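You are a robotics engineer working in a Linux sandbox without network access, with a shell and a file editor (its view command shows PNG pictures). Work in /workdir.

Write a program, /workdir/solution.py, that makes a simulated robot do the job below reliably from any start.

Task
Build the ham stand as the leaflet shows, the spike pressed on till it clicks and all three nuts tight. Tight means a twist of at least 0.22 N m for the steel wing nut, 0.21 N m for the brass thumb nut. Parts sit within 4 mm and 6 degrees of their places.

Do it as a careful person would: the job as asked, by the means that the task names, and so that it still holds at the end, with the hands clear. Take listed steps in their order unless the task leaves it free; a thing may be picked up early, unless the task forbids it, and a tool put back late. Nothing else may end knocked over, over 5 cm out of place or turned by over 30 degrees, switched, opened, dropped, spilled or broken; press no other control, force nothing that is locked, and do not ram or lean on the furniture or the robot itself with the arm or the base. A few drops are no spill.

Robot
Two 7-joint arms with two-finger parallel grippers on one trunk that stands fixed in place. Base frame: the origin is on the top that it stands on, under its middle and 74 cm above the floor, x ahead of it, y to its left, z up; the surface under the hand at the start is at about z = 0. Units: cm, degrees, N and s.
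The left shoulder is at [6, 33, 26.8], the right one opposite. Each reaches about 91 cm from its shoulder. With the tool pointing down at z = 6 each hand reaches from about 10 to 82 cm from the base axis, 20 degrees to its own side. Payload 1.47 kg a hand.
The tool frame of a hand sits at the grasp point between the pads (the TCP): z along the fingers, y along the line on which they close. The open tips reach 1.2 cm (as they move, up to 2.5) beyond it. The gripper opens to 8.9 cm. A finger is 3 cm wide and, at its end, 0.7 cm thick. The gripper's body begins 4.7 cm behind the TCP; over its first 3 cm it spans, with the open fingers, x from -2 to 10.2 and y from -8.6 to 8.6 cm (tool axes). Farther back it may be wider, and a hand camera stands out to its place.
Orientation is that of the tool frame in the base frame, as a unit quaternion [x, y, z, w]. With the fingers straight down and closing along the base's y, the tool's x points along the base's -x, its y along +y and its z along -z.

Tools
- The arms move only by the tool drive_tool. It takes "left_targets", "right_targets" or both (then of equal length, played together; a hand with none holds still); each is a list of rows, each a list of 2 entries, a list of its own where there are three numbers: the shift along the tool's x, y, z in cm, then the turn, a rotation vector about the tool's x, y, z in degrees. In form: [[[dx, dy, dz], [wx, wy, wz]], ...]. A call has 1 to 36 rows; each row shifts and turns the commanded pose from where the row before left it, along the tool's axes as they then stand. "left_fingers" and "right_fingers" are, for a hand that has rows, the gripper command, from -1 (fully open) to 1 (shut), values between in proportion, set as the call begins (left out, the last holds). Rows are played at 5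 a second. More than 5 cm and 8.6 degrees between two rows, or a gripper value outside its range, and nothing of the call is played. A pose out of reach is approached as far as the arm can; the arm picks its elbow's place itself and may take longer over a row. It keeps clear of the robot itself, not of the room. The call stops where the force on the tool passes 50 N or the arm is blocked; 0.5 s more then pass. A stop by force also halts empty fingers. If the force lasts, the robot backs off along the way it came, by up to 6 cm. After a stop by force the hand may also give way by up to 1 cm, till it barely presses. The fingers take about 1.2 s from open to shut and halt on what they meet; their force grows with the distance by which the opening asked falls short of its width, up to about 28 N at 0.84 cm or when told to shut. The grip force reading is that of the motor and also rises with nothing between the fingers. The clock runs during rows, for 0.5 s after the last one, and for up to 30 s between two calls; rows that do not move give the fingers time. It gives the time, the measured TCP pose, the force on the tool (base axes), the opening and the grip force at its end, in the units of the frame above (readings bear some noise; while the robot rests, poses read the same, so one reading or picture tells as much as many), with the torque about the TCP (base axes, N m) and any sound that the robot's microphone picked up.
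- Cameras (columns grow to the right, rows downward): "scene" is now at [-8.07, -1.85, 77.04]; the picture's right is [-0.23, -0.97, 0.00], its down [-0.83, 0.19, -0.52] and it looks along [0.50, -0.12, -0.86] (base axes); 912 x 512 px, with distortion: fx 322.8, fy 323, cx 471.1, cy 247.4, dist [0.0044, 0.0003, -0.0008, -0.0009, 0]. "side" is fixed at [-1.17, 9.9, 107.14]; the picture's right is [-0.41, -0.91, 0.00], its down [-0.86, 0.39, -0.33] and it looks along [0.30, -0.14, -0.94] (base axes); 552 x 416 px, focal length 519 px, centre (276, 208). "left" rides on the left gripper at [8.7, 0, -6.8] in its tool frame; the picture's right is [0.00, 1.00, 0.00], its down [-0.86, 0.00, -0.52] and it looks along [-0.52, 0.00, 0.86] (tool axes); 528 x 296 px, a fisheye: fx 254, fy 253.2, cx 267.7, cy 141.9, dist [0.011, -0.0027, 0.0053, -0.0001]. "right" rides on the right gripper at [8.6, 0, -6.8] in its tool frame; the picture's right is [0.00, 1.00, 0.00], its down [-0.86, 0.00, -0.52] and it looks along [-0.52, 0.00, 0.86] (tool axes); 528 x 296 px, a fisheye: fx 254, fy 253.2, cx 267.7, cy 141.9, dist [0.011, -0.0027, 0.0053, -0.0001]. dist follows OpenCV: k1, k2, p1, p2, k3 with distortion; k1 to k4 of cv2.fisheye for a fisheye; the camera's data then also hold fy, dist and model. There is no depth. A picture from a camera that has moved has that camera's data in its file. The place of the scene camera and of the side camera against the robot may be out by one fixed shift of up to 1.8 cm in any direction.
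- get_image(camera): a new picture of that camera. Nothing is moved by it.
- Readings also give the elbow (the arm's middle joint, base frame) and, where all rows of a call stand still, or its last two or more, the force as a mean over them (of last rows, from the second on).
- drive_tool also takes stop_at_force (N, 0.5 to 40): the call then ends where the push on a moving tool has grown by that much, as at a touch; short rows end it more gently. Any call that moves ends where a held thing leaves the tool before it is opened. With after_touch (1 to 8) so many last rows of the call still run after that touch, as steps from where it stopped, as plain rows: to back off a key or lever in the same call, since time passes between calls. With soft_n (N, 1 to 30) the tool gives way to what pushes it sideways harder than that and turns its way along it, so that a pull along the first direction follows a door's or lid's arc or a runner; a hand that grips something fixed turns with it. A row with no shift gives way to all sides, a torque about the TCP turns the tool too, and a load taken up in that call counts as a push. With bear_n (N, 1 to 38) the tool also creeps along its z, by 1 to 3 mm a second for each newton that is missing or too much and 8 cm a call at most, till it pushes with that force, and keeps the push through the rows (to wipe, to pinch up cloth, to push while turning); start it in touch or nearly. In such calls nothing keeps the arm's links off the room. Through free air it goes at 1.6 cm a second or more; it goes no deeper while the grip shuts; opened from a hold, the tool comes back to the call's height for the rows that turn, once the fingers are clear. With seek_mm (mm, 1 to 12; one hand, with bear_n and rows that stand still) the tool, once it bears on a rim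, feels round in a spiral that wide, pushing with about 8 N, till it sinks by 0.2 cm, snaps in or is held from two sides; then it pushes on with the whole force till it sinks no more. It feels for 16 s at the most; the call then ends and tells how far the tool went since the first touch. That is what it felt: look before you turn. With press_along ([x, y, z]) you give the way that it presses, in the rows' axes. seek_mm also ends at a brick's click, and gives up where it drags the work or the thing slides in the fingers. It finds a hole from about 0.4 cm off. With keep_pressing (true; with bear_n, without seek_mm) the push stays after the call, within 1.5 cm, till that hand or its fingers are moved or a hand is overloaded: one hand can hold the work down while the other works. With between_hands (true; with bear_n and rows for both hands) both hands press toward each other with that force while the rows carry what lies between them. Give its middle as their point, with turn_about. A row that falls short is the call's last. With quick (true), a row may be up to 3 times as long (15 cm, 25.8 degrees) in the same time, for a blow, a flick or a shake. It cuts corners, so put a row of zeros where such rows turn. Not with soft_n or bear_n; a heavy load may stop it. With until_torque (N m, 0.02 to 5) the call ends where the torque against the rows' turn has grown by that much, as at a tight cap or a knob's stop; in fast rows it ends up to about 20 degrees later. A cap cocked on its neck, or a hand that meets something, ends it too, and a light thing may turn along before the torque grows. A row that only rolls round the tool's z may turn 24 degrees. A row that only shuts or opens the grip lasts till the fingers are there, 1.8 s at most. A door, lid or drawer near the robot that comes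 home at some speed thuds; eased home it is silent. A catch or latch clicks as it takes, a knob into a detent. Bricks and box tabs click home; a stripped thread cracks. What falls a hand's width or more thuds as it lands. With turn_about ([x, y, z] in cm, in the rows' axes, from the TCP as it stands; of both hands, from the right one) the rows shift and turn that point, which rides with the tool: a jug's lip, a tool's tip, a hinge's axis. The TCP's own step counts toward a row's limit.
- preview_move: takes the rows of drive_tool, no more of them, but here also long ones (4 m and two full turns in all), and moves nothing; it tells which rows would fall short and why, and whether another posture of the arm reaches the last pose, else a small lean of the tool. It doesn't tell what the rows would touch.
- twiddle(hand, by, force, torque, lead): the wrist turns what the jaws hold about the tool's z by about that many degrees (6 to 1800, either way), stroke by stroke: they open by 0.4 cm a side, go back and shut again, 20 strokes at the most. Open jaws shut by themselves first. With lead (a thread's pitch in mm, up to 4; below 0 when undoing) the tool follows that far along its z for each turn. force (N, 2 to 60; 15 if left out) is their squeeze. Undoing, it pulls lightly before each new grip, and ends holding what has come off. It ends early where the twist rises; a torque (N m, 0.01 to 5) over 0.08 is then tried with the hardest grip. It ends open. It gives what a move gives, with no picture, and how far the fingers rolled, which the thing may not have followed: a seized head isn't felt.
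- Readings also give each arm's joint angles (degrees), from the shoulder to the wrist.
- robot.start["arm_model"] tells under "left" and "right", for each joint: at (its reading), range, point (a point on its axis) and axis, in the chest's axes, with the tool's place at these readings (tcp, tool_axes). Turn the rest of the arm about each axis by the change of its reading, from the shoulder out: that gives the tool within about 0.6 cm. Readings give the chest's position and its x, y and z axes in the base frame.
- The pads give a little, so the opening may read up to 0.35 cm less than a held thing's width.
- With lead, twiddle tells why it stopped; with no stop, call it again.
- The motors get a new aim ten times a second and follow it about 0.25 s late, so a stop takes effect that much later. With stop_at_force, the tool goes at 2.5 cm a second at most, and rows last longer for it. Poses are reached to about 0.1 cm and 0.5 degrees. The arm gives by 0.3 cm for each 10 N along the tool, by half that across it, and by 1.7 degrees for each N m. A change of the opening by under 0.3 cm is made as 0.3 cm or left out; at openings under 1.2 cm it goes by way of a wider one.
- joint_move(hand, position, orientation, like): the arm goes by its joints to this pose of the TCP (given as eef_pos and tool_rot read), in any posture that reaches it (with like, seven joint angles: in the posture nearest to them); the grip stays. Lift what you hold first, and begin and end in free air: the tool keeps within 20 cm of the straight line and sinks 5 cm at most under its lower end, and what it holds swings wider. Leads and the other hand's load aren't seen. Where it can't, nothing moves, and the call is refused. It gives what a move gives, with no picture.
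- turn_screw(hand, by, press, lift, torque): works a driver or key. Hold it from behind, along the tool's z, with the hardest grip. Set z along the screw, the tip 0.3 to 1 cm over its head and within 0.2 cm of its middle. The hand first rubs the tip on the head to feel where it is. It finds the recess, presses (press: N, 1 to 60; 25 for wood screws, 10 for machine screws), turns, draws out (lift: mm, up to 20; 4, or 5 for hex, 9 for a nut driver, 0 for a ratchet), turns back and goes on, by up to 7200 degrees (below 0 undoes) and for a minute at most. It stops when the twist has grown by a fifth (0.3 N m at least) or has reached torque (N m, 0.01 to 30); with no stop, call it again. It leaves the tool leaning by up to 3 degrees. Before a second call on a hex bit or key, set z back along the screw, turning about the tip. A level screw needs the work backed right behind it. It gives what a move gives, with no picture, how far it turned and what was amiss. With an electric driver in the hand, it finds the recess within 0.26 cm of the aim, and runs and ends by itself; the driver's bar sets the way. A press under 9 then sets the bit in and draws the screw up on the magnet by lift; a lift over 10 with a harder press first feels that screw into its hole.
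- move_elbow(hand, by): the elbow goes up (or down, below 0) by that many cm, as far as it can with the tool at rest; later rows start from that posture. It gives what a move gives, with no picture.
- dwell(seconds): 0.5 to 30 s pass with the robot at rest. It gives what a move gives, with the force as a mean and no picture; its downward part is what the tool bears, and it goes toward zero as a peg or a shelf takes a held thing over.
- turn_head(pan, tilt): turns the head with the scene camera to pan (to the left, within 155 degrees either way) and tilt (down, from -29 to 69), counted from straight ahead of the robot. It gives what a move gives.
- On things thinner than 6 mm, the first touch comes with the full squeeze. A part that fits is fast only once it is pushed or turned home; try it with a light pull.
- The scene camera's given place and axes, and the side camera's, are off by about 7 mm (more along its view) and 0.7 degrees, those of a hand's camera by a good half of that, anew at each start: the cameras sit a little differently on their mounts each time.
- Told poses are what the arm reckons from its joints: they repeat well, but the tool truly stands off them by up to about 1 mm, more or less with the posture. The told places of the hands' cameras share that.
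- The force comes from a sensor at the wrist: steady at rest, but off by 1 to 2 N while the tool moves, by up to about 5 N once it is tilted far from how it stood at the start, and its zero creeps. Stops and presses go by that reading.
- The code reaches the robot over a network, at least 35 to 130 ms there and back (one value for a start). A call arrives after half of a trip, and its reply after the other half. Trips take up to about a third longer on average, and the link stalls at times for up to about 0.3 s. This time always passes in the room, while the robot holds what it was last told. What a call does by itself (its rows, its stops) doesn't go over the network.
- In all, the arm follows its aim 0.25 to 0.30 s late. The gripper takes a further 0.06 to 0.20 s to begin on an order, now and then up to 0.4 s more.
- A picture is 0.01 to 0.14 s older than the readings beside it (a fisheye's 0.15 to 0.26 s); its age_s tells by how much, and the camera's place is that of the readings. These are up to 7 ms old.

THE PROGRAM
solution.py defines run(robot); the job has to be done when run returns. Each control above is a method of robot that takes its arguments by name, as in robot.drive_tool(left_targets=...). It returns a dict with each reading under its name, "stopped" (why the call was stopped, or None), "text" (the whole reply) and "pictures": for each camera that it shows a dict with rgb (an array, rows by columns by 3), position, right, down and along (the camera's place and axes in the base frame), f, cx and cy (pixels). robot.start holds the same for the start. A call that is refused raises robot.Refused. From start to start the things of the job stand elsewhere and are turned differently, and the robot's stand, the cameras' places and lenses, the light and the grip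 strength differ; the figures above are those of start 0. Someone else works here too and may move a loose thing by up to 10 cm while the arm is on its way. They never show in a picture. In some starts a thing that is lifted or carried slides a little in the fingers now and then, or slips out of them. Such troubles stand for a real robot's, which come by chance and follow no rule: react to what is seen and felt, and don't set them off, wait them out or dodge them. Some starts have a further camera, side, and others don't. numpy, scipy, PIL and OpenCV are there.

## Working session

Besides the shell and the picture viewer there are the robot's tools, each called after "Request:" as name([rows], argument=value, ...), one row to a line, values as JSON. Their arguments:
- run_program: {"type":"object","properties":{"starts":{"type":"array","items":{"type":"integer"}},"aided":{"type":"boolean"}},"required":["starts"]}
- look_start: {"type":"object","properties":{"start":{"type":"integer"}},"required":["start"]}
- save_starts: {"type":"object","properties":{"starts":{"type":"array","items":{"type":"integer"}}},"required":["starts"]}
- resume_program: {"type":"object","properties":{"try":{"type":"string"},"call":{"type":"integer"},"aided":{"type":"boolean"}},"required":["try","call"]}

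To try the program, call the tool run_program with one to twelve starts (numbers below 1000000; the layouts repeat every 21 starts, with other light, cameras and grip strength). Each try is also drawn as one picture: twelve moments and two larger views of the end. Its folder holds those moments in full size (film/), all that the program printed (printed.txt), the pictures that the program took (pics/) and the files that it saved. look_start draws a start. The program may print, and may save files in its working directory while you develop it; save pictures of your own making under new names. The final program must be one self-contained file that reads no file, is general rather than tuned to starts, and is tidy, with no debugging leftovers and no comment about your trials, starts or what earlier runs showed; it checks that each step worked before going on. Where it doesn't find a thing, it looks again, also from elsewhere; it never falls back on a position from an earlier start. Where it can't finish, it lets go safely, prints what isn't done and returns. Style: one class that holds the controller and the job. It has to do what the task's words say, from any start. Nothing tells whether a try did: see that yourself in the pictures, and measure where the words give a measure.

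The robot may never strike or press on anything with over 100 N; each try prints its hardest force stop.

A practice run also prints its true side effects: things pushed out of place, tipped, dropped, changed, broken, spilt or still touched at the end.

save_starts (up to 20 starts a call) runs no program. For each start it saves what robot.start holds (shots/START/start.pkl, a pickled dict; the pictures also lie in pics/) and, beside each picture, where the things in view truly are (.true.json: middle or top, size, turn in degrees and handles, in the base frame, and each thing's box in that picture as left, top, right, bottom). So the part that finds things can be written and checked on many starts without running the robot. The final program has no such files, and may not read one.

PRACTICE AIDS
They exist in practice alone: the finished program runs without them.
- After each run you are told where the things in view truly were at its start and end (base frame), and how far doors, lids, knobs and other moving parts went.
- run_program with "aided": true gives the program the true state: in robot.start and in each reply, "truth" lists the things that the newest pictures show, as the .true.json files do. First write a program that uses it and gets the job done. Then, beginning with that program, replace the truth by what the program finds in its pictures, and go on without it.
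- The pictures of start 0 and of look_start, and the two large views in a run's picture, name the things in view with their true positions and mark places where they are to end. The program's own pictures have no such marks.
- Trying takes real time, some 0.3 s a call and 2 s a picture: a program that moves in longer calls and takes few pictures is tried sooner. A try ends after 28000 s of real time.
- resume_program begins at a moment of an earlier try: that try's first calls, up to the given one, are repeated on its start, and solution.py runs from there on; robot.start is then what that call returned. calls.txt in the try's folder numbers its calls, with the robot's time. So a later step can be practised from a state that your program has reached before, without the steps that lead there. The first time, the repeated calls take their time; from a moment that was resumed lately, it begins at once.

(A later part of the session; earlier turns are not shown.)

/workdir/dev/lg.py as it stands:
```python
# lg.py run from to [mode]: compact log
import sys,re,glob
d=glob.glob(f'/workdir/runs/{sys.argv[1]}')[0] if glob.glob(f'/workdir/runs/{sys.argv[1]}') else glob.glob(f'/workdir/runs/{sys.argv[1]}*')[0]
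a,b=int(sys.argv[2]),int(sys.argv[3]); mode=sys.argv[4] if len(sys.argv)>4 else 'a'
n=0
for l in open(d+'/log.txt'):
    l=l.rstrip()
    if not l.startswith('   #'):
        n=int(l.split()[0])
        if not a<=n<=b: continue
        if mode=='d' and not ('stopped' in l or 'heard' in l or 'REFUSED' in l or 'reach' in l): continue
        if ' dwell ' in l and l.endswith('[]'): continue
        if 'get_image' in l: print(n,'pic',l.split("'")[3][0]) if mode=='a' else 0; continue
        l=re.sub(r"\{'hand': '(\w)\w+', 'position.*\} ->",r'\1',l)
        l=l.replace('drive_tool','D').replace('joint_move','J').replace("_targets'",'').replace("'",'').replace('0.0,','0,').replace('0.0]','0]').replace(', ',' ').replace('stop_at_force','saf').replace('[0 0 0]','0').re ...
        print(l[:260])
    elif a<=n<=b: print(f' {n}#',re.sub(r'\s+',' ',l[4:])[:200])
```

Request:
run_program(starts=[0,1,2,3,4,5,6,7,8,9,10,11], aided=true)

```text
start 0: the program ran to its end; ended at 1202 s after 764 calls; force stops 0; side effects: ham nut is still touched; picture: runs/025_start0/film.png
truly, at the start (base frame, cm): ham stand board middle [27.6, -13.5, 2.2], turned -93.0 degrees; wooden upright middle [42.4, -47.9, 12.2], turned 22.0 degrees; dark brace middle [32.4, -40.3, 4.6], turned -115.0 degrees; steel spacer middle [43.2, -10.1, 2.2], turned -20.0 degrees; dark brace middle [26.6, -50.1, 4.6], turned -101.0 degrees; steel spacer middle [46.7, -19.5, 2.2], turned -93.0 degrees; hoof saddle middle [45.3, 12.4, 1.5], turned -90.0 degrees; clamp bar middle [49.0, 20.0, 0.8], turned 59.0 degrees; red drip cup middle [28.4, 39.4, 1.7], turned 144.0 degrees; black cradle middle [28.5, 15.1, 2.3], turned 90.0 degrees; steel wing nut middle [20.8, -39.6, 0.9], turned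 -94.0 degrees; steel wing nut middle [11.7, -24.1, 0.9], turned -103.0 degrees; brass thumb nut middle [17.1, 17.1, 0.9], turned -95.0 degrees; blunt spike middle [45.5, -3.5, 0.8], turned 79.0 degrees; leaflet middle [61.8, -14.9, 13.3], turned -98.0 degrees
truly, at the end (base frame, cm): ham stand board middle [27.5, -13.5, 2.2], turned -93.0 degrees; wooden upright middle [27.0, -26.0, 13.4], turned -92.0 degrees; dark brace middle [27.2, -21.8, 6.1], turned 88.0 degrees; steel spacer middle [31.3, -26.2, 21.5], turned -144.0 degrees; dark brace middle [26.8, -30.3, 6.1], turned -92.0 degrees; steel spacer middle [22.7, -25.8, 21.5], turned -102.0 degrees; hoof saddle middle [27.0, -26.0, 19.6], turned -93.0 degrees; clamp bar middle [27.1, -26.0, 23.8], turned -92.0 degrees; red drip cup middle [27.6, -12.4, 2.8], turned -92.0 degrees; black cradle middle [28.2, -0.2, 5.4], turned -92.0 degrees; steel wing nut middle [20.8, -39.6, 0.9], turned -94.0 degrees; steel wing nut middle [8.9, -22.7, 0.8], turned -111.0 degrees; brass thumb nut middle [28.0, -4.3, 4.4], turned 114.0 degrees; blunt spike middle [28.3, 3.0, 5.1], turned -156.0 degrees
Setback: the wing nut is not between the fingers as it should be.
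Setback: the wing nut is no longer where it was.
Setback: no clear way for the right arm.
Setback: no clear way for the right arm.
Setback: the wing nut is not between the fingers as it should be.
Setback: the wing nut is not between the fingers as it should be.
Setback: the wing nut is no longer where it was.
Setback: the wing nut is not between the fingers as it should be.
Setback: the wing nut is not between the fingers as it should be.
Setback: the wing nut is not between the fingers as it should be.
EXC (11, 'the wing nut is not between the fingers as it should be')
done 11

start 1: the program ran to its end; ended at 1295 s after 876 calls; force stops 0; side effects: ham tube is still touched; picture: runs/025_start1/film.png
truly, at the start (base frame, cm): ham stand board middle [21.9, 6.4, 2.2], turned -93.0 degrees; wooden upright middle [41.0, -18.8, 12.2], turned -38.0 degrees; dark brace middle [25.5, -24.5, 4.6], turned -90.0 degrees; steel spacer middle [28.6, -35.7, 2.2], turned 158.0 degrees; dark brace middle [35.0, -28.8, 4.6], turned -78.0 degrees; steel spacer middle [29.6, -29.3, 2.2], turned -171.0 degrees; hoof saddle middle [40.1, 16.5, 1.5], turned -26.0 degrees; clamp bar middle [42.1, 35.3, 0.8], turned 22.0 degrees; red drip cup middle [34.4, 50.9, 1.7], turned -74.0 degrees; black cradle middle [20.7, 44.2, 2.3], turned -100.0 degrees; steel wing nut middle [26.1, -49.2, 0.9], turned -139.0 degrees; steel wing nut middle [10.1, -23.6, 0.9], turned 81.0 degrees; brass thumb nut middle [54.2, 39.7, 0.9], turned 20.0 degrees; blunt spike middle [54.0, 52.4, 0.8], turned 152.0 degrees; leaflet middle [59.8, 14.2, 13.3], turned -92.0 degrees
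truly, at the end (base frame, cm): ham stand board middle [21.5, 6.3, 2.2], turned -92.0 degrees; wooden upright middle [21.1, -6.3, 13.4], turned -92.0 degrees; dark brace middle [20.9, -10.5, 6.1], turned -92.0 degrees; steel spacer middle [25.3, -7.0, 28.8], turned 62.0 degrees; dark brace middle [21.2, -1.9, 6.1], turned 88.0 degrees; steel spacer middle [16.8, -6.2, 21.5], turned 171.0 degrees; hoof saddle middle [21.1, -6.3, 19.6], turned 88.0 degrees; clamp bar middle [42.1, 35.3, 0.8], turned 22.0 degrees; red drip cup middle [21.5, 7.4, 2.8], turned -92.0 degrees; black cradle middle [22.0, 19.6, 5.4], turned -92.0 degrees; steel wing nut middle [26.1, -49.2, 0.9], turned -139.0 degrees; steel wing nut middle [10.1, -23.6, 0.9], turned 81.0 degrees; brass thumb nut middle [21.8, 15.5, 4.4], turned -103.0 degrees; blunt spike middle [22.1, 22.8, 5.1], turned 45.0 degrees
Setback: the brass thumb nut is no longer where it was.
Setback: no clear way for the left arm.
Setback: the board is no longer where it was.
Setback: the board is no longer where it was.
Setback: the board is no longer where it was.
EXC (9, 'the board is no longer where it was')
done 9

start 2: the program ran to its end; ended at 1485 s after 880 calls; force stops 0; side effects: none; picture: runs/025_start2/film.png
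truly, at the start (base frame, cm): ham stand board middle [25.9, -24.9, 2.2], turned -91.0 degrees; wooden upright middle [47.3, -54.7, 12.2], turned -37.0 degrees; dark brace middle [36.4, -51.2, 4.6], turned -121.0 degrees; steel spacer middle [41.3, -42.8, 2.2], turned 67.0 degrees; dark brace middle [35.3, -66.2, 4.6], turned -63.0 degrees; steel spacer middle [42.8, -67.4, 2.2], turned -20.0 degrees; hoof saddle middle [43.4, -4.8, 1.5], turned -17.0 degrees; clamp bar middle [42.2, 20.5, 0.8], turned 7.0 degrees; red drip cup middle [57.0, 22.5, 1.7], turned 72.0 degrees; black cradle middle [29.6, 7.5, 2.3], turned 163.0 degrees; steel wing nut middle [28.6, -54.7, 0.9], turned -82.0 degrees; steel wing nut middle [17.8, -58.2, 0.9], turned -86.0 degrees; brass thumb nut middle [13.9, 20.6, 0.9], turned 60.0 degrees; blunt spike middle [13.3, -5.9, 0.8], turned -57.0 degrees; leaflet middle [64.5, -23.0, 13.3], turned -96.0 degrees
truly, at the end (base frame, cm): ham stand board middle [25.9, -24.8, 2.2], turned -91.0 degrees; wooden upright middle [25.8, -37.4, 13.4], turned -91.0 degrees; dark brace middle [25.8, -33.0, 6.1], turned 90.0 degrees; steel spacer middle [21.6, -37.3, 21.5], turned 87.0 degrees; dark brace middle [25.7, -41.6, 6.1], turned -91.0 degrees; steel spacer middle [30.0, -37.4, 21.5], turned -94.0 degrees; hoof saddle middle [25.8, -37.3, 19.6], turned -91.0 degrees; clamp bar middle [25.9, -37.4, 23.7], turned -90.0 degrees; red drip cup middle [25.9, -23.8, 2.8], turned 89.0 degrees; black cradle middle [26.0, -11.5, 5.4], turned -91.0 degrees; steel wing nut middle [21.5, -37.3, 25.7], turned -85.0 degrees; steel wing nut middle [30.1, -37.4, 25.7], turned 95.0 degrees; brass thumb nut middle [26.0, -15.6, 4.4], turned 163.0 degrees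; blunt spike middle [26.1, -8.3, 5.1], turned 129.0 degrees
Setback: the brass thumb nut is no longer where it was.
Setback: no clear way for the right arm.
Setback: no clear way for the right arm.
done 13

start 3: the program ran to its end; ended at 851 s after 541 calls; force stops 0; side effects: none; picture: runs/025_start3/film.png
truly, at the start (base frame, cm): ham stand board middle [21.3, 0.9, 2.2], turned -84.0 degrees; wooden upright middle [43.9, -30.3, 12.2], turned 30.0 degrees; dark brace middle [38.0, -16.6, 4.6], turned -74.0 degrees; steel spacer middle [10.5, -23.5, 2.2], turned 101.0 degrees; dark brace middle [34.1, -25.4, 4.6], turned -59.0 degrees; steel spacer middle [21.3, -26.0, 2.2], turned 64.0 degrees; hoof saddle middle [38.2, 3.2, 1.5], turned -156.0 degrees; clamp bar middle [42.8, 28.1, 0.8], turned -90.0 degrees; red drip cup middle [13.6, 47.9, 1.7], turned -90.0 degrees; black cradle middle [25.8, 34.4, 2.3], turned 94.0 degrees; steel wing nut middle [15.6, -36.7, 0.9], turned -148.0 degrees; steel wing nut middle [23.8, -50.2, 0.9], turned -8.0 degrees; brass thumb nut middle [25.8, 47.2, 0.9], turned -61.0 degrees; blunt spike middle [39.8, 41.0, 0.8], turned 31.0 degrees; leaflet middle [55.6, 3.4, 13.3], turned -95.0 degrees
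truly, at the end (base frame, cm): ham stand board middle [21.2, 0.9, 2.2], turned -84.0 degrees; wooden upright middle [22.5, -11.5, 13.4], turned 96.0 degrees; dark brace middle [62.3, -34.7, 0.8], turned -126.0 degrees; steel spacer middle [10.5, -23.5, 2.2], turned 101.0 degrees; dark brace middle [22.1, -7.3, 6.1], turned 96.0 degrees; steel spacer middle [21.3, -26.0, 2.2], turned 64.0 degrees; hoof saddle middle [38.2, 3.2, 1.5], turned -156.0 degrees; clamp bar middle [42.8, 28.1, 0.8], turned -90.0 degrees; red drip cup middle [21.2, 1.5, 3.8], turned 95.0 degrees; black cradle middle [19.8, 14.2, 5.4], turned -83.0 degrees; steel wing nut middle [15.6, -36.7, 0.9], turned -148.0 degrees; steel wing nut middle [23.8, -50.2, 0.9], turned -8.0 degrees; brass thumb nut middle [20.2, 10.1, 4.4], turned -89.0 degrees; blunt spike middle [19.5, 17.3, 5.1], turned 159.0 degrees; leaflet middle [55.6, 3.4, 13.3], turned -95.0 degrees
Setback: the cradle is no longer where it was.
Setback: the brace has shifted in the fingers.
Setback: no clear way for the right arm.
DROP 475 brace [ 51.35 -36.    19.19]
Setback: the brace has left the fingers.
  lies at [ 62.3 -34.7   0.8] [5.6, 1.6, 9.1] on board [39.61 37.17  0.75]
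Setback: no hand can move the brace.
Setback: no hand can move the brace.
Setback: no hand can move the brace.
EXC (6, 'no hand can move the brace')
done 6

start 4: the program ran to its end; ended at 668 s after 431 calls; force stops 0; side effects: ham brace is still touched; picture: runs/025_start4/film.png
truly, at the start (base frame, cm): ham stand board middle [26.0, 1.4, 2.2], turned -90.0 degrees; wooden upright middle [43.5, -28.7, 12.2], turned -5.0 degrees; dark brace middle [28.5, -31.0, 4.6], turned -129.0 degrees; steel spacer middle [48.2, -20.3, 2.2], turned -51.0 degrees; dark brace middle [31.6, -38.6, 4.6], turned -108.0 degrees; steel spacer middle [40.1, 1.1, 2.2], turned -3.0 degrees; hoof saddle middle [44.0, 11.6, 1.5], turned 11.0 degrees; clamp bar middle [44.5, 46.5, 0.8], turned -57.0 degrees; red drip cup middle [49.4, 28.4, 1.7], turned -169.0 degrees; black cradle middle [32.8, 32.0, 2.3], turned 95.0 degrees; steel wing nut middle [40.2, -10.0, 0.9], turned -148.0 degrees; steel wing nut middle [14.4, 1.9, 0.9], turned 59.0 degrees; brass thumb nut middle [16.1, 25.7, 0.9], turned 1.0 degrees; blunt spike middle [28.8, 45.7, 0.8], turned -130.0 degrees; leaflet middle [63.4, -3.1, 13.3], turned -88.0 degrees
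truly, at the end (base frame, cm): ham stand board middle [26.0, 1.3, 2.2], turned -90.0 degrees; wooden upright middle [26.1, -11.2, 13.4], turned -90.0 degrees; dark brace middle [26.1, -6.9, 10.0], turned 90.0 degrees; steel spacer middle [48.2, -20.3, 2.2], turned -51.0 degrees; dark brace middle [31.6, -38.6, 4.6], turned -108.0 degrees; steel spacer middle [40.1, 1.1, 2.2], turned -3.0 degrees; hoof saddle middle [44.0, 11.6, 1.5], turned 11.0 degrees; clamp bar middle [44.5, 46.5, 0.8], turned -57.0 degrees; red drip cup middle [26.0, 2.4, 2.8], turned 90.0 degrees; black cradle middle [25.9, 14.6, 5.4], turned -89.0 degrees; steel wing nut middle [40.2, -10.0, 0.9], turned -148.0 degrees; steel wing nut middle [14.4, 1.9, 0.9], turned 59.0 degrees; brass thumb nut middle [26.0, 10.5, 4.4], turned -89.0 degrees; blunt spike middle [26.0, 17.8, 5.1], turned 100.0 degrees; leaflet middle [63.4, -3.1, 13.3], turned -88.0 degrees
Setback: the brace has shifted in the fingers.
Setback: the brace has shifted in the fingers.
Setback: the brace has shifted in the fingers.
EXC (5, 'the brace has shifted in the fingers')
done 5

start 5: the program ran to its end; ended at 316 s after 240 calls; force stops 0; side effects: ham spike is still touched; picture: runs/025_start5/film.png
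truly, at the start (base frame, cm): ham stand board middle [26.6, -10.2, 2.2], turned -90.0 degrees; wooden upright middle [39.6, -44.3, 12.2], turned -6.0 degrees; dark brace middle [25.9, -40.5, 4.6], turned -100.0 degrees; steel spacer middle [39.1, -54.5, 2.2], turned -110.0 degrees; dark brace middle [34.5, -43.1, 4.6], turned -108.0 degrees; steel spacer middle [15.0, -11.2, 2.2], turned -150.0 degrees; hoof saddle middle [47.7, 12.5, 1.5], turned -88.0 degrees; clamp bar middle [41.5, 31.4, 0.8], turned 71.0 degrees; red drip cup middle [32.1, 41.3, 1.7], turned 95.0 degrees; black cradle middle [17.4, 21.1, 2.3], turned -170.0 degrees; steel wing nut middle [39.5, -20.1, 0.9], turned 31.0 degrees; steel wing nut middle [11.5, -49.6, 0.9], turned 163.0 degrees; brass thumb nut middle [22.0, 38.0, 0.9], turned 154.0 degrees; blunt spike middle [42.5, 22.4, 0.8], turned 103.0 degrees; leaflet middle [55.3, -15.1, 13.3], turned -93.0 degrees
truly, at the end (base frame, cm): ham stand board middle [26.6, -10.2, 2.2], turned -90.0 degrees; wooden upright middle [39.6, -44.3, 12.2], turned -6.0 degrees; dark brace middle [25.9, -40.5, 4.6], turned -100.0 degrees; steel spacer middle [39.1, -54.5, 2.2], turned -110.0 degrees; dark brace middle [34.5, -43.1, 4.6], turned -108.0 degrees; steel spacer middle [15.0, -11.2, 2.2], turned -150.0 degrees; hoof saddle middle [47.7, 12.5, 1.5], turned -88.0 degrees; clamp bar middle [41.5, 31.4, 0.8], turned 71.0 degrees; red drip cup middle [32.1, 41.3, 1.7], turned 95.0 degrees; black cradle middle [26.5, 3.2, 5.4], turned -89.0 degrees; steel wing nut middle [39.5, -20.1, 0.9], turned 31.0 degrees; steel wing nut middle [11.5, -49.6, 0.9], turned 163.0 degrees; brass thumb nut middle [22.0, 38.0, 0.9], turned 154.0 degrees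; blunt spike middle [25.5, 6.1, 12.3], turned 97.0 degrees; leaflet middle [55.3, -15.1, 13.3], turned -93.0 degrees
Setback: joint_move was refused: it found no way there; nothing moved.
Setback: the spike does not go onto its seat.
Setback: no hand can move the spike.
Setback: no hand can move the spike.
Setback: no hand can move the spike.
EXC (1, 'no hand can move the spike')
done 1

start 6: the program ran to its end; ended at 841 s after 525 calls; force stops 0; side effects: none; picture: runs/025_start6/film.png
truly, at the start (base frame, cm): ham stand board middle [22.5, -14.0, 2.2], turned -87.0 degrees; wooden upright middle [40.2, -38.4, 12.2], turned 13.0 degrees; dark brace middle [29.9, -41.6, 4.6], turned -112.0 degrees; steel spacer middle [38.1, -50.1, 2.2], turned 114.0 degrees; dark brace middle [22.3, -53.7, 4.6], turned -91.0 degrees; steel spacer middle [28.0, -67.4, 2.2], turned -41.0 degrees; hoof saddle middle [40.1, -5.2, 1.5], turned 175.0 degrees; clamp bar middle [40.8, 26.4, 0.8], turned 20.0 degrees; red drip cup middle [28.3, 27.9, 1.7], turned -68.0 degrees; black cradle middle [13.5, 17.2, 2.3], turned 107.0 degrees; steel wing nut middle [46.0, -50.9, 0.9], turned 13.0 degrees; steel wing nut middle [16.8, -55.5, 0.9], turned 83.0 degrees; brass thumb nut middle [34.6, 12.2, 0.9], turned -106.0 degrees; blunt spike middle [50.2, 3.9, 0.8], turned 109.0 degrees; leaflet middle [64.1, -16.2, 13.3], turned -92.0 degrees
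truly, at the end (base frame, cm): ham stand board middle [22.5, -13.9, 2.2], turned -87.0 degrees; wooden upright middle [23.1, -26.4, 13.4], turned -87.0 degrees; dark brace middle [22.8, -22.1, 6.1], turned 93.0 degrees; steel spacer middle [38.1, -50.1, 2.2], turned 114.0 degrees; dark brace middle [22.3, -53.7, 4.6], turned -91.0 degrees; steel spacer middle [28.0, -67.4, 2.2], turned -41.0 degrees; hoof saddle middle [40.1, -5.2, 1.5], turned 175.0 degrees; clamp bar middle [40.8, 26.4, 0.8], turned 20.0 degrees; red drip cup middle [22.3, -12.9, 2.8], turned 93.0 degrees; black cradle middle [21.9, -0.6, 5.4], turned -87.0 degrees; steel wing nut middle [46.0, -50.9, 0.9], turned 13.0 degrees; brass thumb nut middle [22.0, -4.7, 4.4], turned 48.0 degrees; blunt spike middle [21.7, 2.5, 5.1], turned -56.0 degrees; leaflet middle [64.1, -16.2, 13.3], turned -92.0 degrees
Setback: the spike is no longer where it was.
DROP 355 drip cup [30.06 19.73 11.41]
Setback: the drip cup has left the fingers.
  lies at [29.5 22.3  1.7] [8.9, 5.5, 3.4] on board [-35.92   8.84   1.7 ]
Setback: no clear way for the right arm.
Setback: no clear way for the right arm.
Setback: no clear way for the right arm.
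EXC (6, 'no clear way for the right arm')
done 6

start 7: the program ran to its end; ended at 700 s after 462 calls; force stops 0; side effects: none; picture: runs/025_start7/film.png
truly, at the start (base frame, cm): ham stand board middle [27.2, 0.0, 2.2], turned -90.0 degrees; wooden upright middle [38.1, -28.3, 12.2], turned 1.0 degrees; dark brace middle [29.2, -31.7, 4.6], turned -71.0 degrees; steel spacer middle [43.5, -24.0, 2.2], turned 4.0 degrees; dark brace middle [46.5, -36.6, 4.6], turned -107.0 degrees; steel spacer middle [18.9, -27.7, 2.2], turned 121.0 degrees; hoof saddle middle [43.3, 20.4, 1.5], turned -135.0 degrees; clamp bar middle [39.0, 34.7, 0.8], turned 56.0 degrees; red drip cup middle [20.8, 49.8, 1.7], turned -109.0 degrees; black cradle middle [23.6, 31.2, 2.3], turned 168.0 degrees; steel wing nut middle [44.4, 0.4, 0.9], turned 136.0 degrees; steel wing nut middle [30.9, -44.4, 0.9], turned 61.0 degrees; brass thumb nut middle [55.4, 34.1, 0.9], turned 145.0 degrees; blunt spike middle [44.1, 47.0, 0.8], turned -74.0 degrees; leaflet middle [63.1, 7.9, 13.3], turned -87.0 degrees
truly, at the end (base frame, cm): ham stand board middle [27.2, 0.3, 2.2], turned -90.0 degrees; wooden upright middle [27.2, -12.3, 13.4], turned -90.0 degrees; dark brace middle [44.8, -6.4, 0.8], turned -174.0 degrees; steel spacer middle [43.5, -24.0, 2.2], turned 4.0 degrees; dark brace middle [27.2, -8.0, 6.1], turned 90.0 degrees; steel spacer middle [18.9, -27.7, 2.2], turned 121.0 degrees; hoof saddle middle [43.3, 20.4, 1.5], turned -135.0 degrees; clamp bar middle [39.0, 34.7, 0.8], turned 56.0 degrees; red drip cup middle [27.3, 1.3, 2.8], turned 90.0 degrees; black cradle middle [27.3, 13.7, 5.4], turned -90.0 degrees; steel wing nut middle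 [44.4, 0.4, 0.9], turned 136.0 degrees; steel wing nut middle [30.9, -44.4, 0.9], turned 61.0 degrees; brass thumb nut middle [27.2, 9.5, 4.4], turned 139.0 degrees; blunt spike middle [27.2, 16.8, 5.1], turned 63.0 degrees; leaflet middle [63.1, 7.9, 13.3], turned -87.0 degrees
DROP 367 brace [ 39.11 -18.8   20.88]
Setback: the brace has left the fingers.
  lies at [44.8 -6.4  0.8] [5.6, 1.6, 9.1] on board [ 6.74 17.63  0.85]
Setback: no hand can move the brace.
Setback: no hand can move the brace.
Setback: no hand can move the brace.
EXC (6, 'no hand can move the brace')
done 6

start 8: the program ran to its end; ended at 689 s after 496 calls; force stops 0; side effects: none; picture: runs/025_start8/film.png
truly, at the start (base frame, cm): ham stand board middle [35.9, 34.3, 2.2], turned 151.0 degrees; wooden upright middle [31.9, -0.8, 12.2], turned -27.0 degrees; dark brace middle [24.8, 5.2, 4.6], turned -169.0 degrees; steel spacer middle [0.4, -8.7, 2.2], turned -100.0 degrees; dark brace middle [11.7, 3.2, 4.6], turned -99.0 degrees; steel spacer middle [40.6, -0.3, 2.2], turned 99.0 degrees; hoof saddle middle [72.6, 30.5, 1.5], turned -138.0 degrees; clamp bar middle [73.5, 59.9, 0.8], turned -45.0 degrees; red drip cup middle [61.0, 43.5, 1.7], turned 31.0 degrees; black cradle middle [49.8, 51.5, 2.3], turned 121.0 degrees; steel wing nut middle [23.1, -14.9, 0.9], turned -92.0 degrees; steel wing nut middle [21.5, 19.1, 0.9], turned 112.0 degrees; brass thumb nut middle [84.9, 40.3, 0.9], turned -160.0 degrees; blunt spike middle [75.5, 39.4, 0.8], turned -85.0 degrees; leaflet middle [64.9, 2.2, 13.3], turned -140.0 degrees
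truly, at the end (base frame, cm): ham stand board middle [35.9, 34.3, 2.2], turned 151.0 degrees; wooden upright middle [31.9, -0.8, 12.2], turned -27.0 degrees; dark brace middle [24.8, 5.2, 4.6], turned -169.0 degrees; steel spacer middle [0.4, -8.7, 2.2], turned -100.0 degrees; dark brace middle [11.7, 3.2, 4.6], turned -99.0 degrees; steel spacer middle [40.6, -0.3, 2.2], turned 99.0 degrees; hoof saddle middle [72.6, 30.5, 1.5], turned -138.0 degrees; clamp bar middle [73.5, 59.9, 0.8], turned -45.0 degrees; red drip cup middle [61.0, 43.5, 1.7], turned 31.0 degrees; black cradle middle [47.6, 27.7, 5.4], turned 151.0 degrees; steel wing nut middle [23.1, -14.9, 0.9], turned -92.0 degrees; steel wing nut middle [21.5, 19.1, 0.9], turned 112.0 degrees; brass thumb nut middle [84.9, 40.3, 0.9], turned -160.0 degrees; blunt spike middle [40.9, 52.8, 0.7], turned 170.0 degrees
DROP 112 spike [53.97 60.11 21.47]
Setback: the spike has left the fingers.
  lies at [45.6 68.5  0.7] [1.6, 1.6, 3.2] on board [  8.21 -34.62   0.7 ]
Setback: the spike is no longer where it was.
Setback: no spike is to be seen.
Setback: no spike is to be seen.
Setback: no spike is to be seen.
EXC (1, 'no spike is to be seen')
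done 1

start 9: the program ran to its end; ended at 2150 s after 1483 calls; force stops 0; side effects: none; picture: runs/025_start9/film.png
truly, at the start (base frame, cm): ham stand board middle [25.7, -13.7, 2.2], turned -88.0 degrees; wooden upright middle [40.4, -46.0, 12.2], turned -12.0 degrees; dark brace middle [27.5, -46.4, 4.6], turned -120.0 degrees; steel spacer middle [38.7, -14.5, 2.2], turned -3.0 degrees; dark brace middle [31.5, -56.2, 4.6], turned -122.0 degrees; steel spacer middle [39.0, -54.7, 2.2], turned 166.0 degrees; hoof saddle middle [42.5, 11.6, 1.5], turned -7.0 degrees; clamp bar middle [30.9, 33.9, 0.8], turned -98.0 degrees; red drip cup middle [50.5, 34.9, 1.7], turned -174.0 degrees; black cradle middle [10.3, 18.2, 2.3], turned 52.0 degrees; steel wing nut middle [39.6, -25.7, 0.9], turned 114.0 degrees; steel wing nut middle [22.0, -53.9, 0.9], turned 176.0 degrees; brass thumb nut middle [53.1, 21.2, 0.9], turned 45.0 degrees; blunt spike middle [40.1, -2.4, 0.8], turned -67.0 degrees; leaflet middle [61.7, -6.4, 13.3], turned -78.0 degrees
truly, at the end (base frame, cm): ham stand board middle [25.7, -13.7, 2.2], turned -88.0 degrees; wooden upright middle [26.1, -26.2, 13.4], turned -89.0 degrees; dark brace middle [25.9, -21.9, 6.1], turned 92.0 degrees; steel spacer middle [21.8, -26.2, 21.5], turned -58.0 degrees; dark brace middle [26.2, -30.7, 7.5], turned -89.0 degrees; steel spacer middle [30.4, -26.1, 21.5], turned -112.0 degrees; hoof saddle middle [26.1, -26.1, 19.6], turned 91.0 degrees; clamp bar middle [26.2, -26.1, 23.8], turned 90.0 degrees; red drip cup middle [25.7, -12.5, 2.8], turned 92.0 degrees; black cradle middle [25.3, -0.3, 5.4], turned -88.0 degrees; steel wing nut middle [21.8, -26.2, 26.4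], turned 112.0 degrees; steel wing nut middle [21.8, -26.2, 27.8], turned -92.0 degrees; brass thumb nut middle [25.4, -4.5, 4.4], turned 153.0 degrees; blunt spike middle [25.2, 2.8, 5.1], turned -116.0 degrees; leaflet middle [61.7, -6.4, 13.3], turned -78.0 degrees
Setback: the brace has shifted in the fingers.
Setback: the wing nut has come off its thread.
Setback: no clear way for the right arm.
Setback: no clear way for the right arm.
Setback: the wing nut has come off its thread.
Setback: no wing nut is to be seen.
Setback: no wing nut is to be seen.
Setback: no wing nut is to be seen.
EXC (11, 'no wing nut is to be seen')
done 11

start 10: the program ran to its end; ended at 797 s after 525 calls; force stops 0; side effects: ham brace is still touched; picture: runs/025_start10/film.png
truly, at the start (base frame, cm): ham stand board middle [18.5, 2.5, 2.2], turned -79.0 degrees; wooden upright middle [34.1, -34.2, 12.2], turned 3.0 degrees; dark brace middle [22.0, -25.8, 4.6], turned -86.0 degrees; steel spacer middle [16.9, -25.5, 2.2], turned -138.0 degrees; dark brace middle [27.9, -34.1, 4.6], turned -61.0 degrees; hoof saddle middle [36.1, -0.1, 1.5], turned 12.0 degrees; clamp bar middle [37.0, 14.9, 0.8], turned -17.0 degrees; red drip cup middle [19.2, 39.9, 1.7], turned 127.0 degrees; black cradle middle [35.6, 53.4, 2.3], turned 81.0 degrees; steel wing nut middle [37.6, -22.7, 0.9], turned 147.0 degrees; steel wing nut middle [23.5, -47.2, 0.9], turned -21.0 degrees; brass thumb nut middle [50.8, 27.0, 0.9], turned 124.0 degrees; blunt spike middle [37.1, 37.5, 0.8], turned 117.0 degrees; leaflet middle [58.1, -6.7, 13.3], turned -97.0 degrees
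truly, at the end (base frame, cm): ham stand board middle [18.3, 2.5, 2.2], turned -79.0 degrees; wooden upright middle [20.7, -9.8, 13.4], turned 101.0 degrees; dark brace middle [21.5, -14.2, 10.2], turned -79.0 degrees; steel spacer middle [16.9, -25.5, 2.2], turned -138.0 degrees; dark brace middle [19.8, -5.6, 6.1], turned 101.0 degrees; steel spacer middle [15.6, -37.9, 2.2], turned 94.0 degrees; hoof saddle middle [36.1, -0.1, 1.5], turned 12.0 degrees; clamp bar middle [37.0, 14.9, 0.8], turned -17.0 degrees; red drip cup middle [17.9, 3.8, 2.8], turned -79.0 degrees; black cradle middle [15.7, 15.5, 5.4], turned -79.0 degrees; steel wing nut middle [37.6, -22.7, 0.9], turned 147.0 degrees; steel wing nut middle [23.5, -47.2, 0.9], turned -21.0 degrees; brass thumb nut middle [16.5, 11.5, 4.4], turned 62.0 degrees; blunt spike middle [15.1, 18.7, 5.1], turned -141.0 degrees; leaflet middle [58.1, -6.7, 13.3], turned -97.0 degrees
survey: spacer 12.4 9
Setback: no clear way for the left arm.
Setback: the brace has shifted in the fingers.
Setback: the brace has shifted in the fingers.
Setback: the brace has shifted in the fingers.
EXC (6, 'the brace has shifted in the fingers')
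done 6

start 11: the program ran to its end; ended at 1855 s after 1307 calls; force stops 0; side effects: ham nut is still touched; picture: runs/025_start11/film.png
truly, at the start (base frame, cm): ham stand board middle [28.6, 6.0, 2.2], turned -91.0 degrees; wooden upright middle [45.0, -18.7, 12.2], turned -9.0 degrees; dark brace middle [32.8, -21.1, 4.6], turned -104.0 degrees; steel spacer middle [39.9, -29.3, 2.2], turned -119.0 degrees; dark brace middle [35.7, -28.8, 4.6], turned -91.0 degrees; steel spacer middle [27.5, -18.9, 2.2], turned -128.0 degrees; hoof saddle middle [42.4, 23.4, 1.5], turned -5.0 degrees; clamp bar middle [54.3, 29.9, 0.8], turned 93.0 degrees; red drip cup middle [13.6, 51.3, 1.7], turned -116.0 degrees; black cradle middle [31.7, 35.8, 2.3], turned -5.0 degrees; steel wing nut middle [4.1, -10.6, 0.9], turned -49.0 degrees; steel wing nut middle [21.7, -32.8, 0.9], turned -128.0 degrees; brass thumb nut middle [34.8, 52.1, 0.9], turned -114.0 degrees; blunt spike middle [17.1, 39.9, 0.8], turned -53.0 degrees; leaflet middle [60.0, -3.4, 13.3], turned -89.0 degrees
truly, at the end (base frame, cm): ham stand board middle [28.6, 6.0, 2.2], turned -91.0 degrees; wooden upright middle [28.4, -6.5, 13.4], turned -92.0 degrees; dark brace middle [28.3, -10.8, 6.1], turned -91.0 degrees; steel spacer middle [32.7, -6.6, 21.5], turned -69.0 degrees; dark brace middle [28.4, -2.3, 6.1], turned 88.0 degrees; steel spacer middle [24.0, -6.4, 21.5], turned 157.0 degrees; hoof saddle middle [28.5, -6.6, 19.6], turned 88.0 degrees; clamp bar middle [28.4, -6.6, 23.8], turned 89.0 degrees; red drip cup middle [28.7, 7.0, 2.8], turned 88.0 degrees; black cradle middle [29.0, 19.3, 5.4], turned -92.0 degrees; steel wing nut middle [24.1,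 -6.4, 26.1], turned -179.0 degrees; steel wing nut middle [51.4, -17.5, 37.9], turned -56.0 degrees; brass thumb nut middle [28.8, 15.2, 4.4], turned -109.0 degrees; blunt spike middle [29.0, 22.5, 5.1], turned 119.0 degrees; leaflet middle [60.0, -3.4, 13.3], turned -89.0 degrees
DROP 153 spike [16.28 41.18  4.88]
Setback: the spike has left the fingers.
  lies at [17.8 40.3  0.8] [1.6, 1.6, 3.2] on board [-34.18 -11.45   0.82]
DROP 465 upright [ 45.22 -18.61   4.61]
Setback: the upright has left the fingers.
  lies at [ 45.  -18.7  12.2] [2.8, 11.2, 24.3] on board [24.39 16.88 12.25]
Setback: the brace has shifted in the fingers.
Setback: the wing nut has come off its thread.
Setback: no clear way for the left arm.
Setback: joint_move was refused: it found no way there; nothing moved.
Setback: joint_move was refused: it found no way there; nothing moved.
Setback: joint_move was refused: it found no way there; nothing moved.
EXC (11, 'joint_move was refused: it found no way there; nothing moved')
done 11
```

```bash
cd /workdir; for s in 3 4 9 10 11; do echo "== $s"; python3 dev/lg.py 025_start$s 0 9999 d | grep "brace" | grep -v found | head -14 | cut -c1-150; done
```

```text
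== 3
 378#  plan brace right True 2.6 1.6 [22.1 -7.27 1.64]
 385#  confirm brace 0.95 [0.76 1. ] [-0.04 0.2 -0.06] [-0. -0.03 0.13]
 388#  confirm brace 0.91 [0.71 1. ] [-0.05 0.02 0.03] [ 0.01 -0.08 0.07]
 393#  held brace 0.97 [0.84 0.74] [-0.17 -0.01 0.06] [ 0.37 -5.01 -0.16]
 398#  held brace 0.80 [0.97 0.71] [-0.14 0.03 -0.09] [-0.18 -1.65 0.17]
 398#  SETBACK the brace has shifted in the fingers
 405#  held brace 0.91 [0.9 0.76] [ 0.15 -0.01 0.01] [ 0.03 0.11 -0.09]
 405#  plan brace right False 0.9 1.6 [ 50. -36. 0.]
 411#  held brace 0.97 [0.94 0.74] [ 0.02 -0. 0.81] [-0.17 0.95 0.07]
 417#  confirm brace 0.94 [0.83 1. ] [ 0.23 -0.01 -0.07] [-0.02 0.04 0.07]
 417#  plan brace right True 1.8 1.6 [22.09 -7.32 1.63]
 423#  confirm brace 0.79 [0.83 1. ] [-0.18 0.19 -0.01] [ 0.03 -0. 0.02]
 426#  confirm brace 0.83 [0.83 1. ] [0.01 0. 0.04] [0.02 0.01 0.17]
 431#  held brace 0.87 [0.82 0.71] [ 0.03 0.02 -0.05] [ 0.05 -0.52 0.07]
== 4
 378#  plan brace left True 9.3 1.6 [26.02 -6.89 1.61]
 389#  confirm brace 0.70 [0.72 1. ] [-0.02 -0.05 -0.02] [-0. 0.03 -1.24]
 392#  confirm brace 0.78 [0.97 1. ] [ 0.01 -0.07 -0.07] [ 0.02 -0.06 0.87]
 397#  held brace 0.95 [1. 1.] [-0.13 -0.06 -0.08] [ 0.64 -1.23 0.07]
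 405#  held brace 0.00 [0. 0.] [0. 0. 0.] [ 0. -0. 0.]
 405#  SETBACK the brace has shifted in the fingers
 411#  held brace 0.82 [0.7 1. ] [0.08 0.09 0.17] [-0.45 0.35 0.19]
 412#  plan brace left True 5.8 1.6 [26.04 -6.84 1.59]
 418#  held brace 0.00 [0. 0.] [-0. 0. -0.] [-0. 0. 0.]
 418#  SETBACK the brace has shifted in the fingers
 424#  held brace 0.85 [0.74 1. ] [-0.02 0.02 0.02] [-0.1 0.01 -0. ]
 425#  plan brace left True 5.8 1.6 [26.04 -6.85 1.59]
 431#  held brace 0.00 [0. 0.] [-0. -0. -0.] [-0. 0. 0.]
 431#  SETBACK the brace has shifted in the fingers
== 9
 350#  plan brace right True 4.1 1.6 [ 25.91 -21.86 1.59]
 357#  confirm brace 0.99 [0.78 1. ] [0.08 0.16 0. ] [ 0.05 -0.03 -0.38]
 360#  confirm brace 0.90 [0.7 1. ] [0.04 0.07 0.02] [ 0.02 0.01 -0.09]
 365#  held brace 0.71 [0.64 0.85] [0.18 0.03 0.05] [ 0.11 -0.81 0. ]
 371#  held brace 0.61 [0.88 0.75] [-0.09 -0.01 0.07] [ 0.22 -3.34 -0.07]
 374#  held brace 0.77 [0.91 0.77] [-0.2 0.01 0.04] [ 0.05 -4.21 0.04]
 374#  SETBACK the brace has shifted in the fingers
 381#  held brace 0.80 [0.86 0.76] [-0.18 -0.04 0. ] [ 0.13 -3.63 -0.16]
 381#  plan brace right False 2.5 1.6 [ 46. -36. 0.]
 386#  held brace 0.93 [0.95 0.76] [ 0. -0.01 -0.01] [ 0.01 -0.29 0.04]
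 392#  confirm brace 0.60 [0.79 1. ] [ 0.02 -0.44 0.06] [-0.01 -0.02 -0.62]
 392#  plan brace left True 1.9 1.6 [ 25.98 -21.88 1.59]
 399#  confirm brace 0.75 [0.78 1. ] [-0.14 0.73 -0.01] [-0.01 -0.03 0.88]
 402#  confirm brace 0.91 [0.78 1. ] [-0.01 0.14 -0.11] [ 0.02 0.03 -0.25]
== 10
 358#  plan brace left True 8.7 1.6 [19.8 -5.54 1.55]
 367#  confirm brace 0.85 [0.8 1. ] [-0.01 -0.05 -0.02] [ 0.03 0. -0.58]
 370#  confirm brace 0.78 [0.77 1. ] [-0.03 0.08 -0.01] [ 0.04 -0.01 0.05]
 375#  held brace 0.77 [0.74 0.75] [-0.11 0.04 -0.04] [ 0.06 -0.29 0.15]
 378#  held brace 0.84 [0.72 0.78] [-0.01 0.02 -0.01] [ 0.01 -0.53 0.09]
 379#  plan brace left False 2.2 1.6 [42. 36. 0.]
 385#  held brace 0.92 [0.84 0.75] [ 0.01 -0.03 0.03] [ 0.09 -0.3 -0.1 ]
 391#  confirm brace 0.93 [0.77 1. ] [ 0.02 -0.11 -0.05] [-0. -0.06 0.31]
 391#  plan brace right True 2.6 1.6 [19.8 -5.54 1.55]
 397#  confirm brace 0.92 [0.8 1. ] [-0.15 0.21 -0.06] [0.01 0.04 1.05]
 400#  confirm brace 0.91 [0.59 1. ] [ 0.04 -0.1 0.06] [ 0.02 0.02 -0.25]
 405#  held brace 0.98 [0.66 0.79] [ 0.01 0. -0.16] [ 0.12 -0.17 0.04]
 411#  held brace 0.79 [0.9 0.79] [ 0.02 0.01 -0.02] [ 0.08 -1.6 -0.02]
 414#  held brace 0.79 [0.83 0.79] [ 0.14 -0.02 -0.08] [ 0.04 1.86 -0.06]
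== 11
 598#  plan brace left True 2.6 1.6 [28.53 -2.23 1.58]
 607#  confirm brace 0.90 [0.76 1. ] [-0.03 0.23 -0.02] [ 0.01 0.01 -0.35]
 610#  confirm brace 0.92 [0.62 1. ] [ 0.03 0.07 -0.02] [ 0. -0.1 0.15]
 615#  held brace 0.78 [0.77 0.74] [-0.1 -0.01 0.14] [ 0.17 -5.06 -0.02]
 623#  held brace 0.65 [0.9 0.76] [0.03 0.07 0.01] [-0.09 -2. 0.25]
 623#  SETBACK the brace has shifted in the fingers
 629#  held brace 0.86 [0.89 0.76] [-0.04 0.03 -0.04] [ 0.03 -0.43 0.04]
 630#  plan brace left False 4.6 1.6 [30. 44. 0.]
 636#  held brace 0.90 [0.76 0.82] [-0.24 -0.07 0.73] [ 0.16 0.35 -0.29]
 642#  confirm brace 0.94 [0.77 1. ] [ 0.06 -0.19 -0.06] [ 0.02 0.03 -0.02]
 642#  plan brace right True 4.1 1.6 [28.54 -2.21 1.57]
 648#  confirm brace 0.95 [0.72 1. ] [-0.05 0.2 -0.05] [0.02 0.01 0.22]
 651#  confirm brace 0.93 [0.69 1. ] [-0.02 0.01 0. ] [-0.03 -0.08 0.21]
 656#  held brace 0.84 [0.8 0.85] [-0.03 0.01 -0.02] [ 0.42 0.38 -0.03]
```

```bash
cd /workdir/dev; python3 ov.py a.png 4 1.6 "(0,296,140,400)" 1 025_start3 388 393 398 411 && mv ../tmp/a.png ../tmp/a1.png; python3 ov.py a2.png 4 1.6 "(0,296,140,400)" 1 025_start9 365 371 374 381; python3 -c "
import cv2,numpy as np
cv2.imwrite('../tmp/a.png',np.vstack([cv2.imread('../tmp/a1.png'),cv2.imread('../tmp/a2.png')]))"
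```

```text
(no output)
```

View /workdir/tmp/a.png

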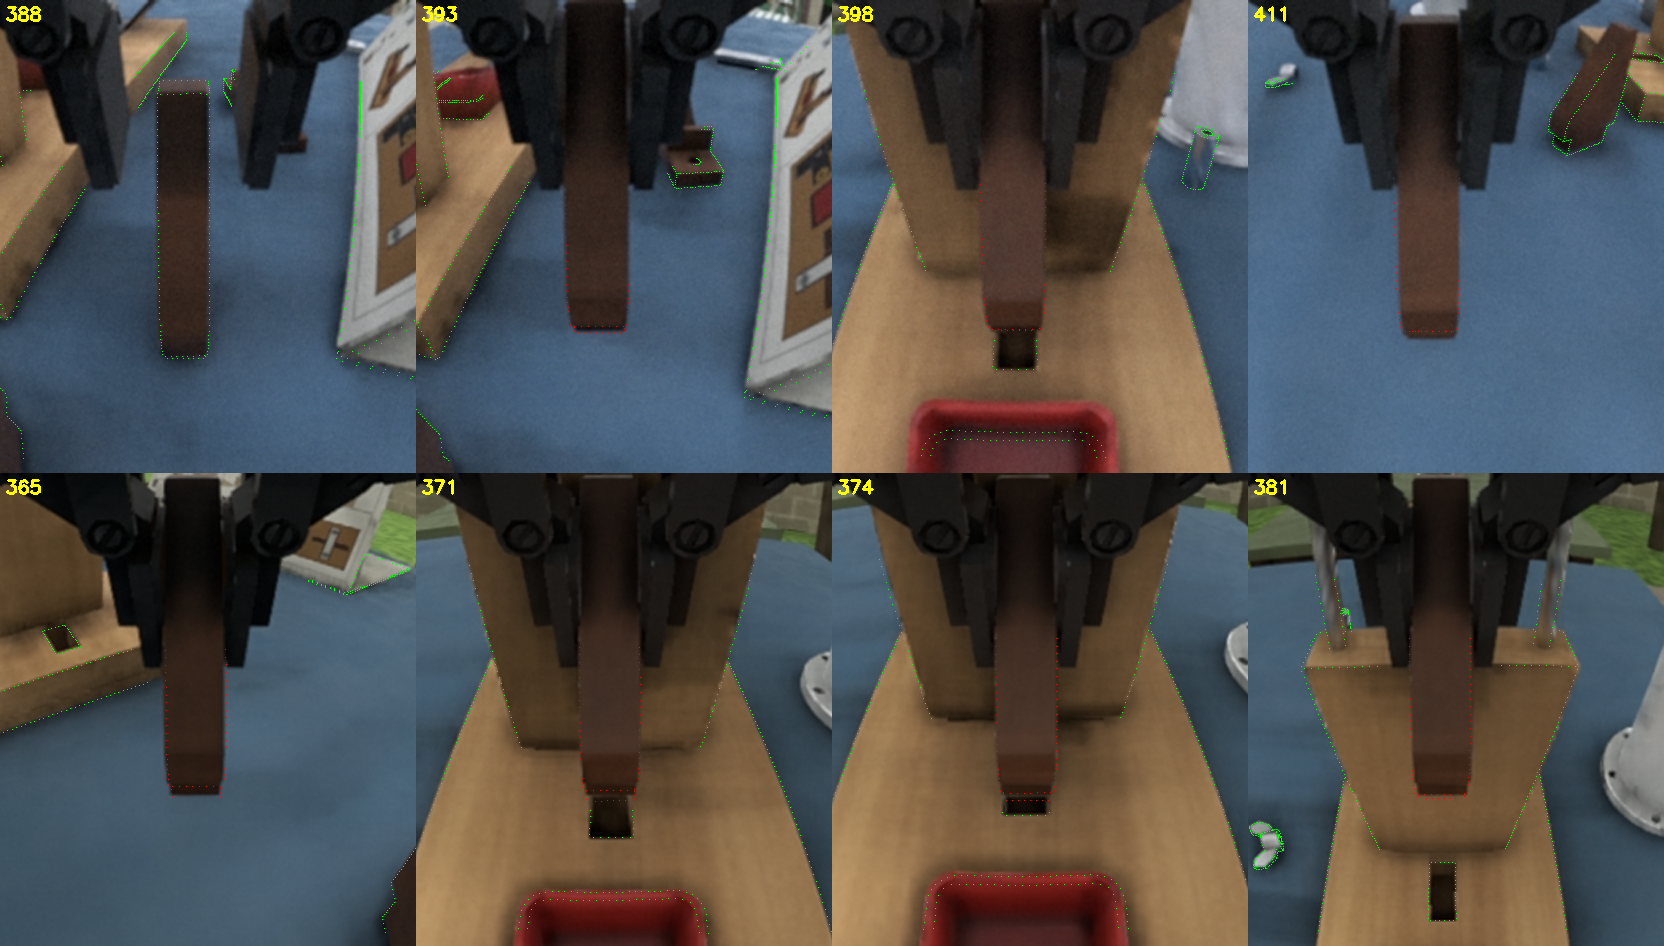

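```bash
cd /workdir; python3 dev/lg.py 025_start3 0 9999 d | grep -v "found\|preview" | awk '/plan drip/,/cp done3/' | cut -c1-140 | tail -14; python3 dev/lg.py 025_start9 0 9999 d | grep -v "found\|preview" | awk '/cp done5/,/cp done6/' | cut -c1-140 | tail -24; grep -c "NOT CONF" runs/025*/log.txt | tr '\n' ' '
```

```text
 318#  confirm drip cup 0.63 [0.95 1. ] [ 0.08 -0.11 0.02] [0.01 0.48 1.35]
 321#  confirm drip cup 0.53 [0.96 1. ] [ 0.03 -0.03 0.05] [-0.02 0. -0.01]
 323#  gripped 5.47 5.5 17.8 [0.4 0.2 0. ]
 326#  held drip cup 0.46 [0.96 0.99] [-0.04 0.05 0.08] [-0.24 -0.53 -0.18]
 332#  held drip cup 0.43 [0.92 0.99] [ 0.16 0.01 -0.06] [-0.19 1.01 -0.32]
 332#  confirm board 0.98 [1. 0.15] [ 0.09 -0.06 0.04] [ 0.03 -0.01 0. ]
 335#  held drip cup 0.47 [0.85 0.99] [0. 0.01 0.04] [0.16 0.04 0.16]
 335#  confirm board 0.98 [0.98 0.17] [-0.01 0.02 -0.01] [ 0. 0.05 -0.03]
 337#  aimed [-0.01 -0.02 2.4 ] [ 0.28 -0.03 -0.21] F[-0.5 0.4 0. ]
 341#  sunk [ 0.03 -0.05 0.37] [-0.08 -0.5 -0.24] F[-0.9 1.8 4.4]
 341#  [cp in3 call 341]
 345#  confirm drip cup 0.32 [0.77 0.86] [0.08 0. 0.05] [-0.06 -0.22 -0.79]
 345#  NOT CONFIRMED
 345#  [cp done3 call 345]
 425#  [cp done5 call 425]
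 425#  plan brace right True 4.2 1.6 [ 26.11 -30.37 1.53]
 431#  confirm brace 0.93 [0.77 1. ] [ 0.17 0.26 -0.01] [ 0.03 -0.04 -0.89]
 434#  confirm brace 0.93 [0.7 1. ] [-0.07 -0.03 0.04] [0.02 0.03 0.2 ]
 436#  gripped 1.6 1.6 27.7 [-0.3 0.8 0.6]
 439#  held brace 0.85 [0.71 0.59] [ 0.12 0.04 -0.11] [-0.05 1.01 0.18]
 445#  held brace 0.74 [0.87 0.59] [ 0. -0.01 -0.02] [ 0.12 0.79 -0.02]
 445#  confirm board 0.92 [0.97 0.27] [0.05 0.08 0.06] [ 0.02 -0.06 0.13]
 448#  held brace 0.93 [0.5 0.62] [-0.24 -0. 1.07] [-0.1 -5.8 -0.06]
 448#  confirm board 0.96 [1. 0.25] [-0.02 -0.02 0.02] [0.09 0.02 0.03]
 450#  aimed [-0.04 -0.08 1.77] [ 0.09 -0.33 -0.11] F[-0.4 0. -0.1]
 452#  sunk [-0.02 -0.05 0.38] [ 0.01 -0.24 -0.1 ] F[-1.3 0.7 4.2]
 452#  [cp in6 call 452]
 456#  confirm brace 0.54 [0.73 0.94] [-0.02 -0.49 0.02] [0.1 0.07 0.52]
 456#  [cp done6 call 456]
runs/025_start0/log.txt:0 runs/025_start1/log.txt:0 runs/025_start10/log.txt:0 runs/025_start11/log.txt:0 runs/025_start2/log.txt:0 runs/025_start3/log.txt:1 runs/025_start4/log.txt:0 runs/025_start5/log.txt:0 runs/025_start6/log.txt:0 runs/025_start7/log.txt:0 runs/025_start8/log.txt:0 runs/025_start9/log.txt:0 
```

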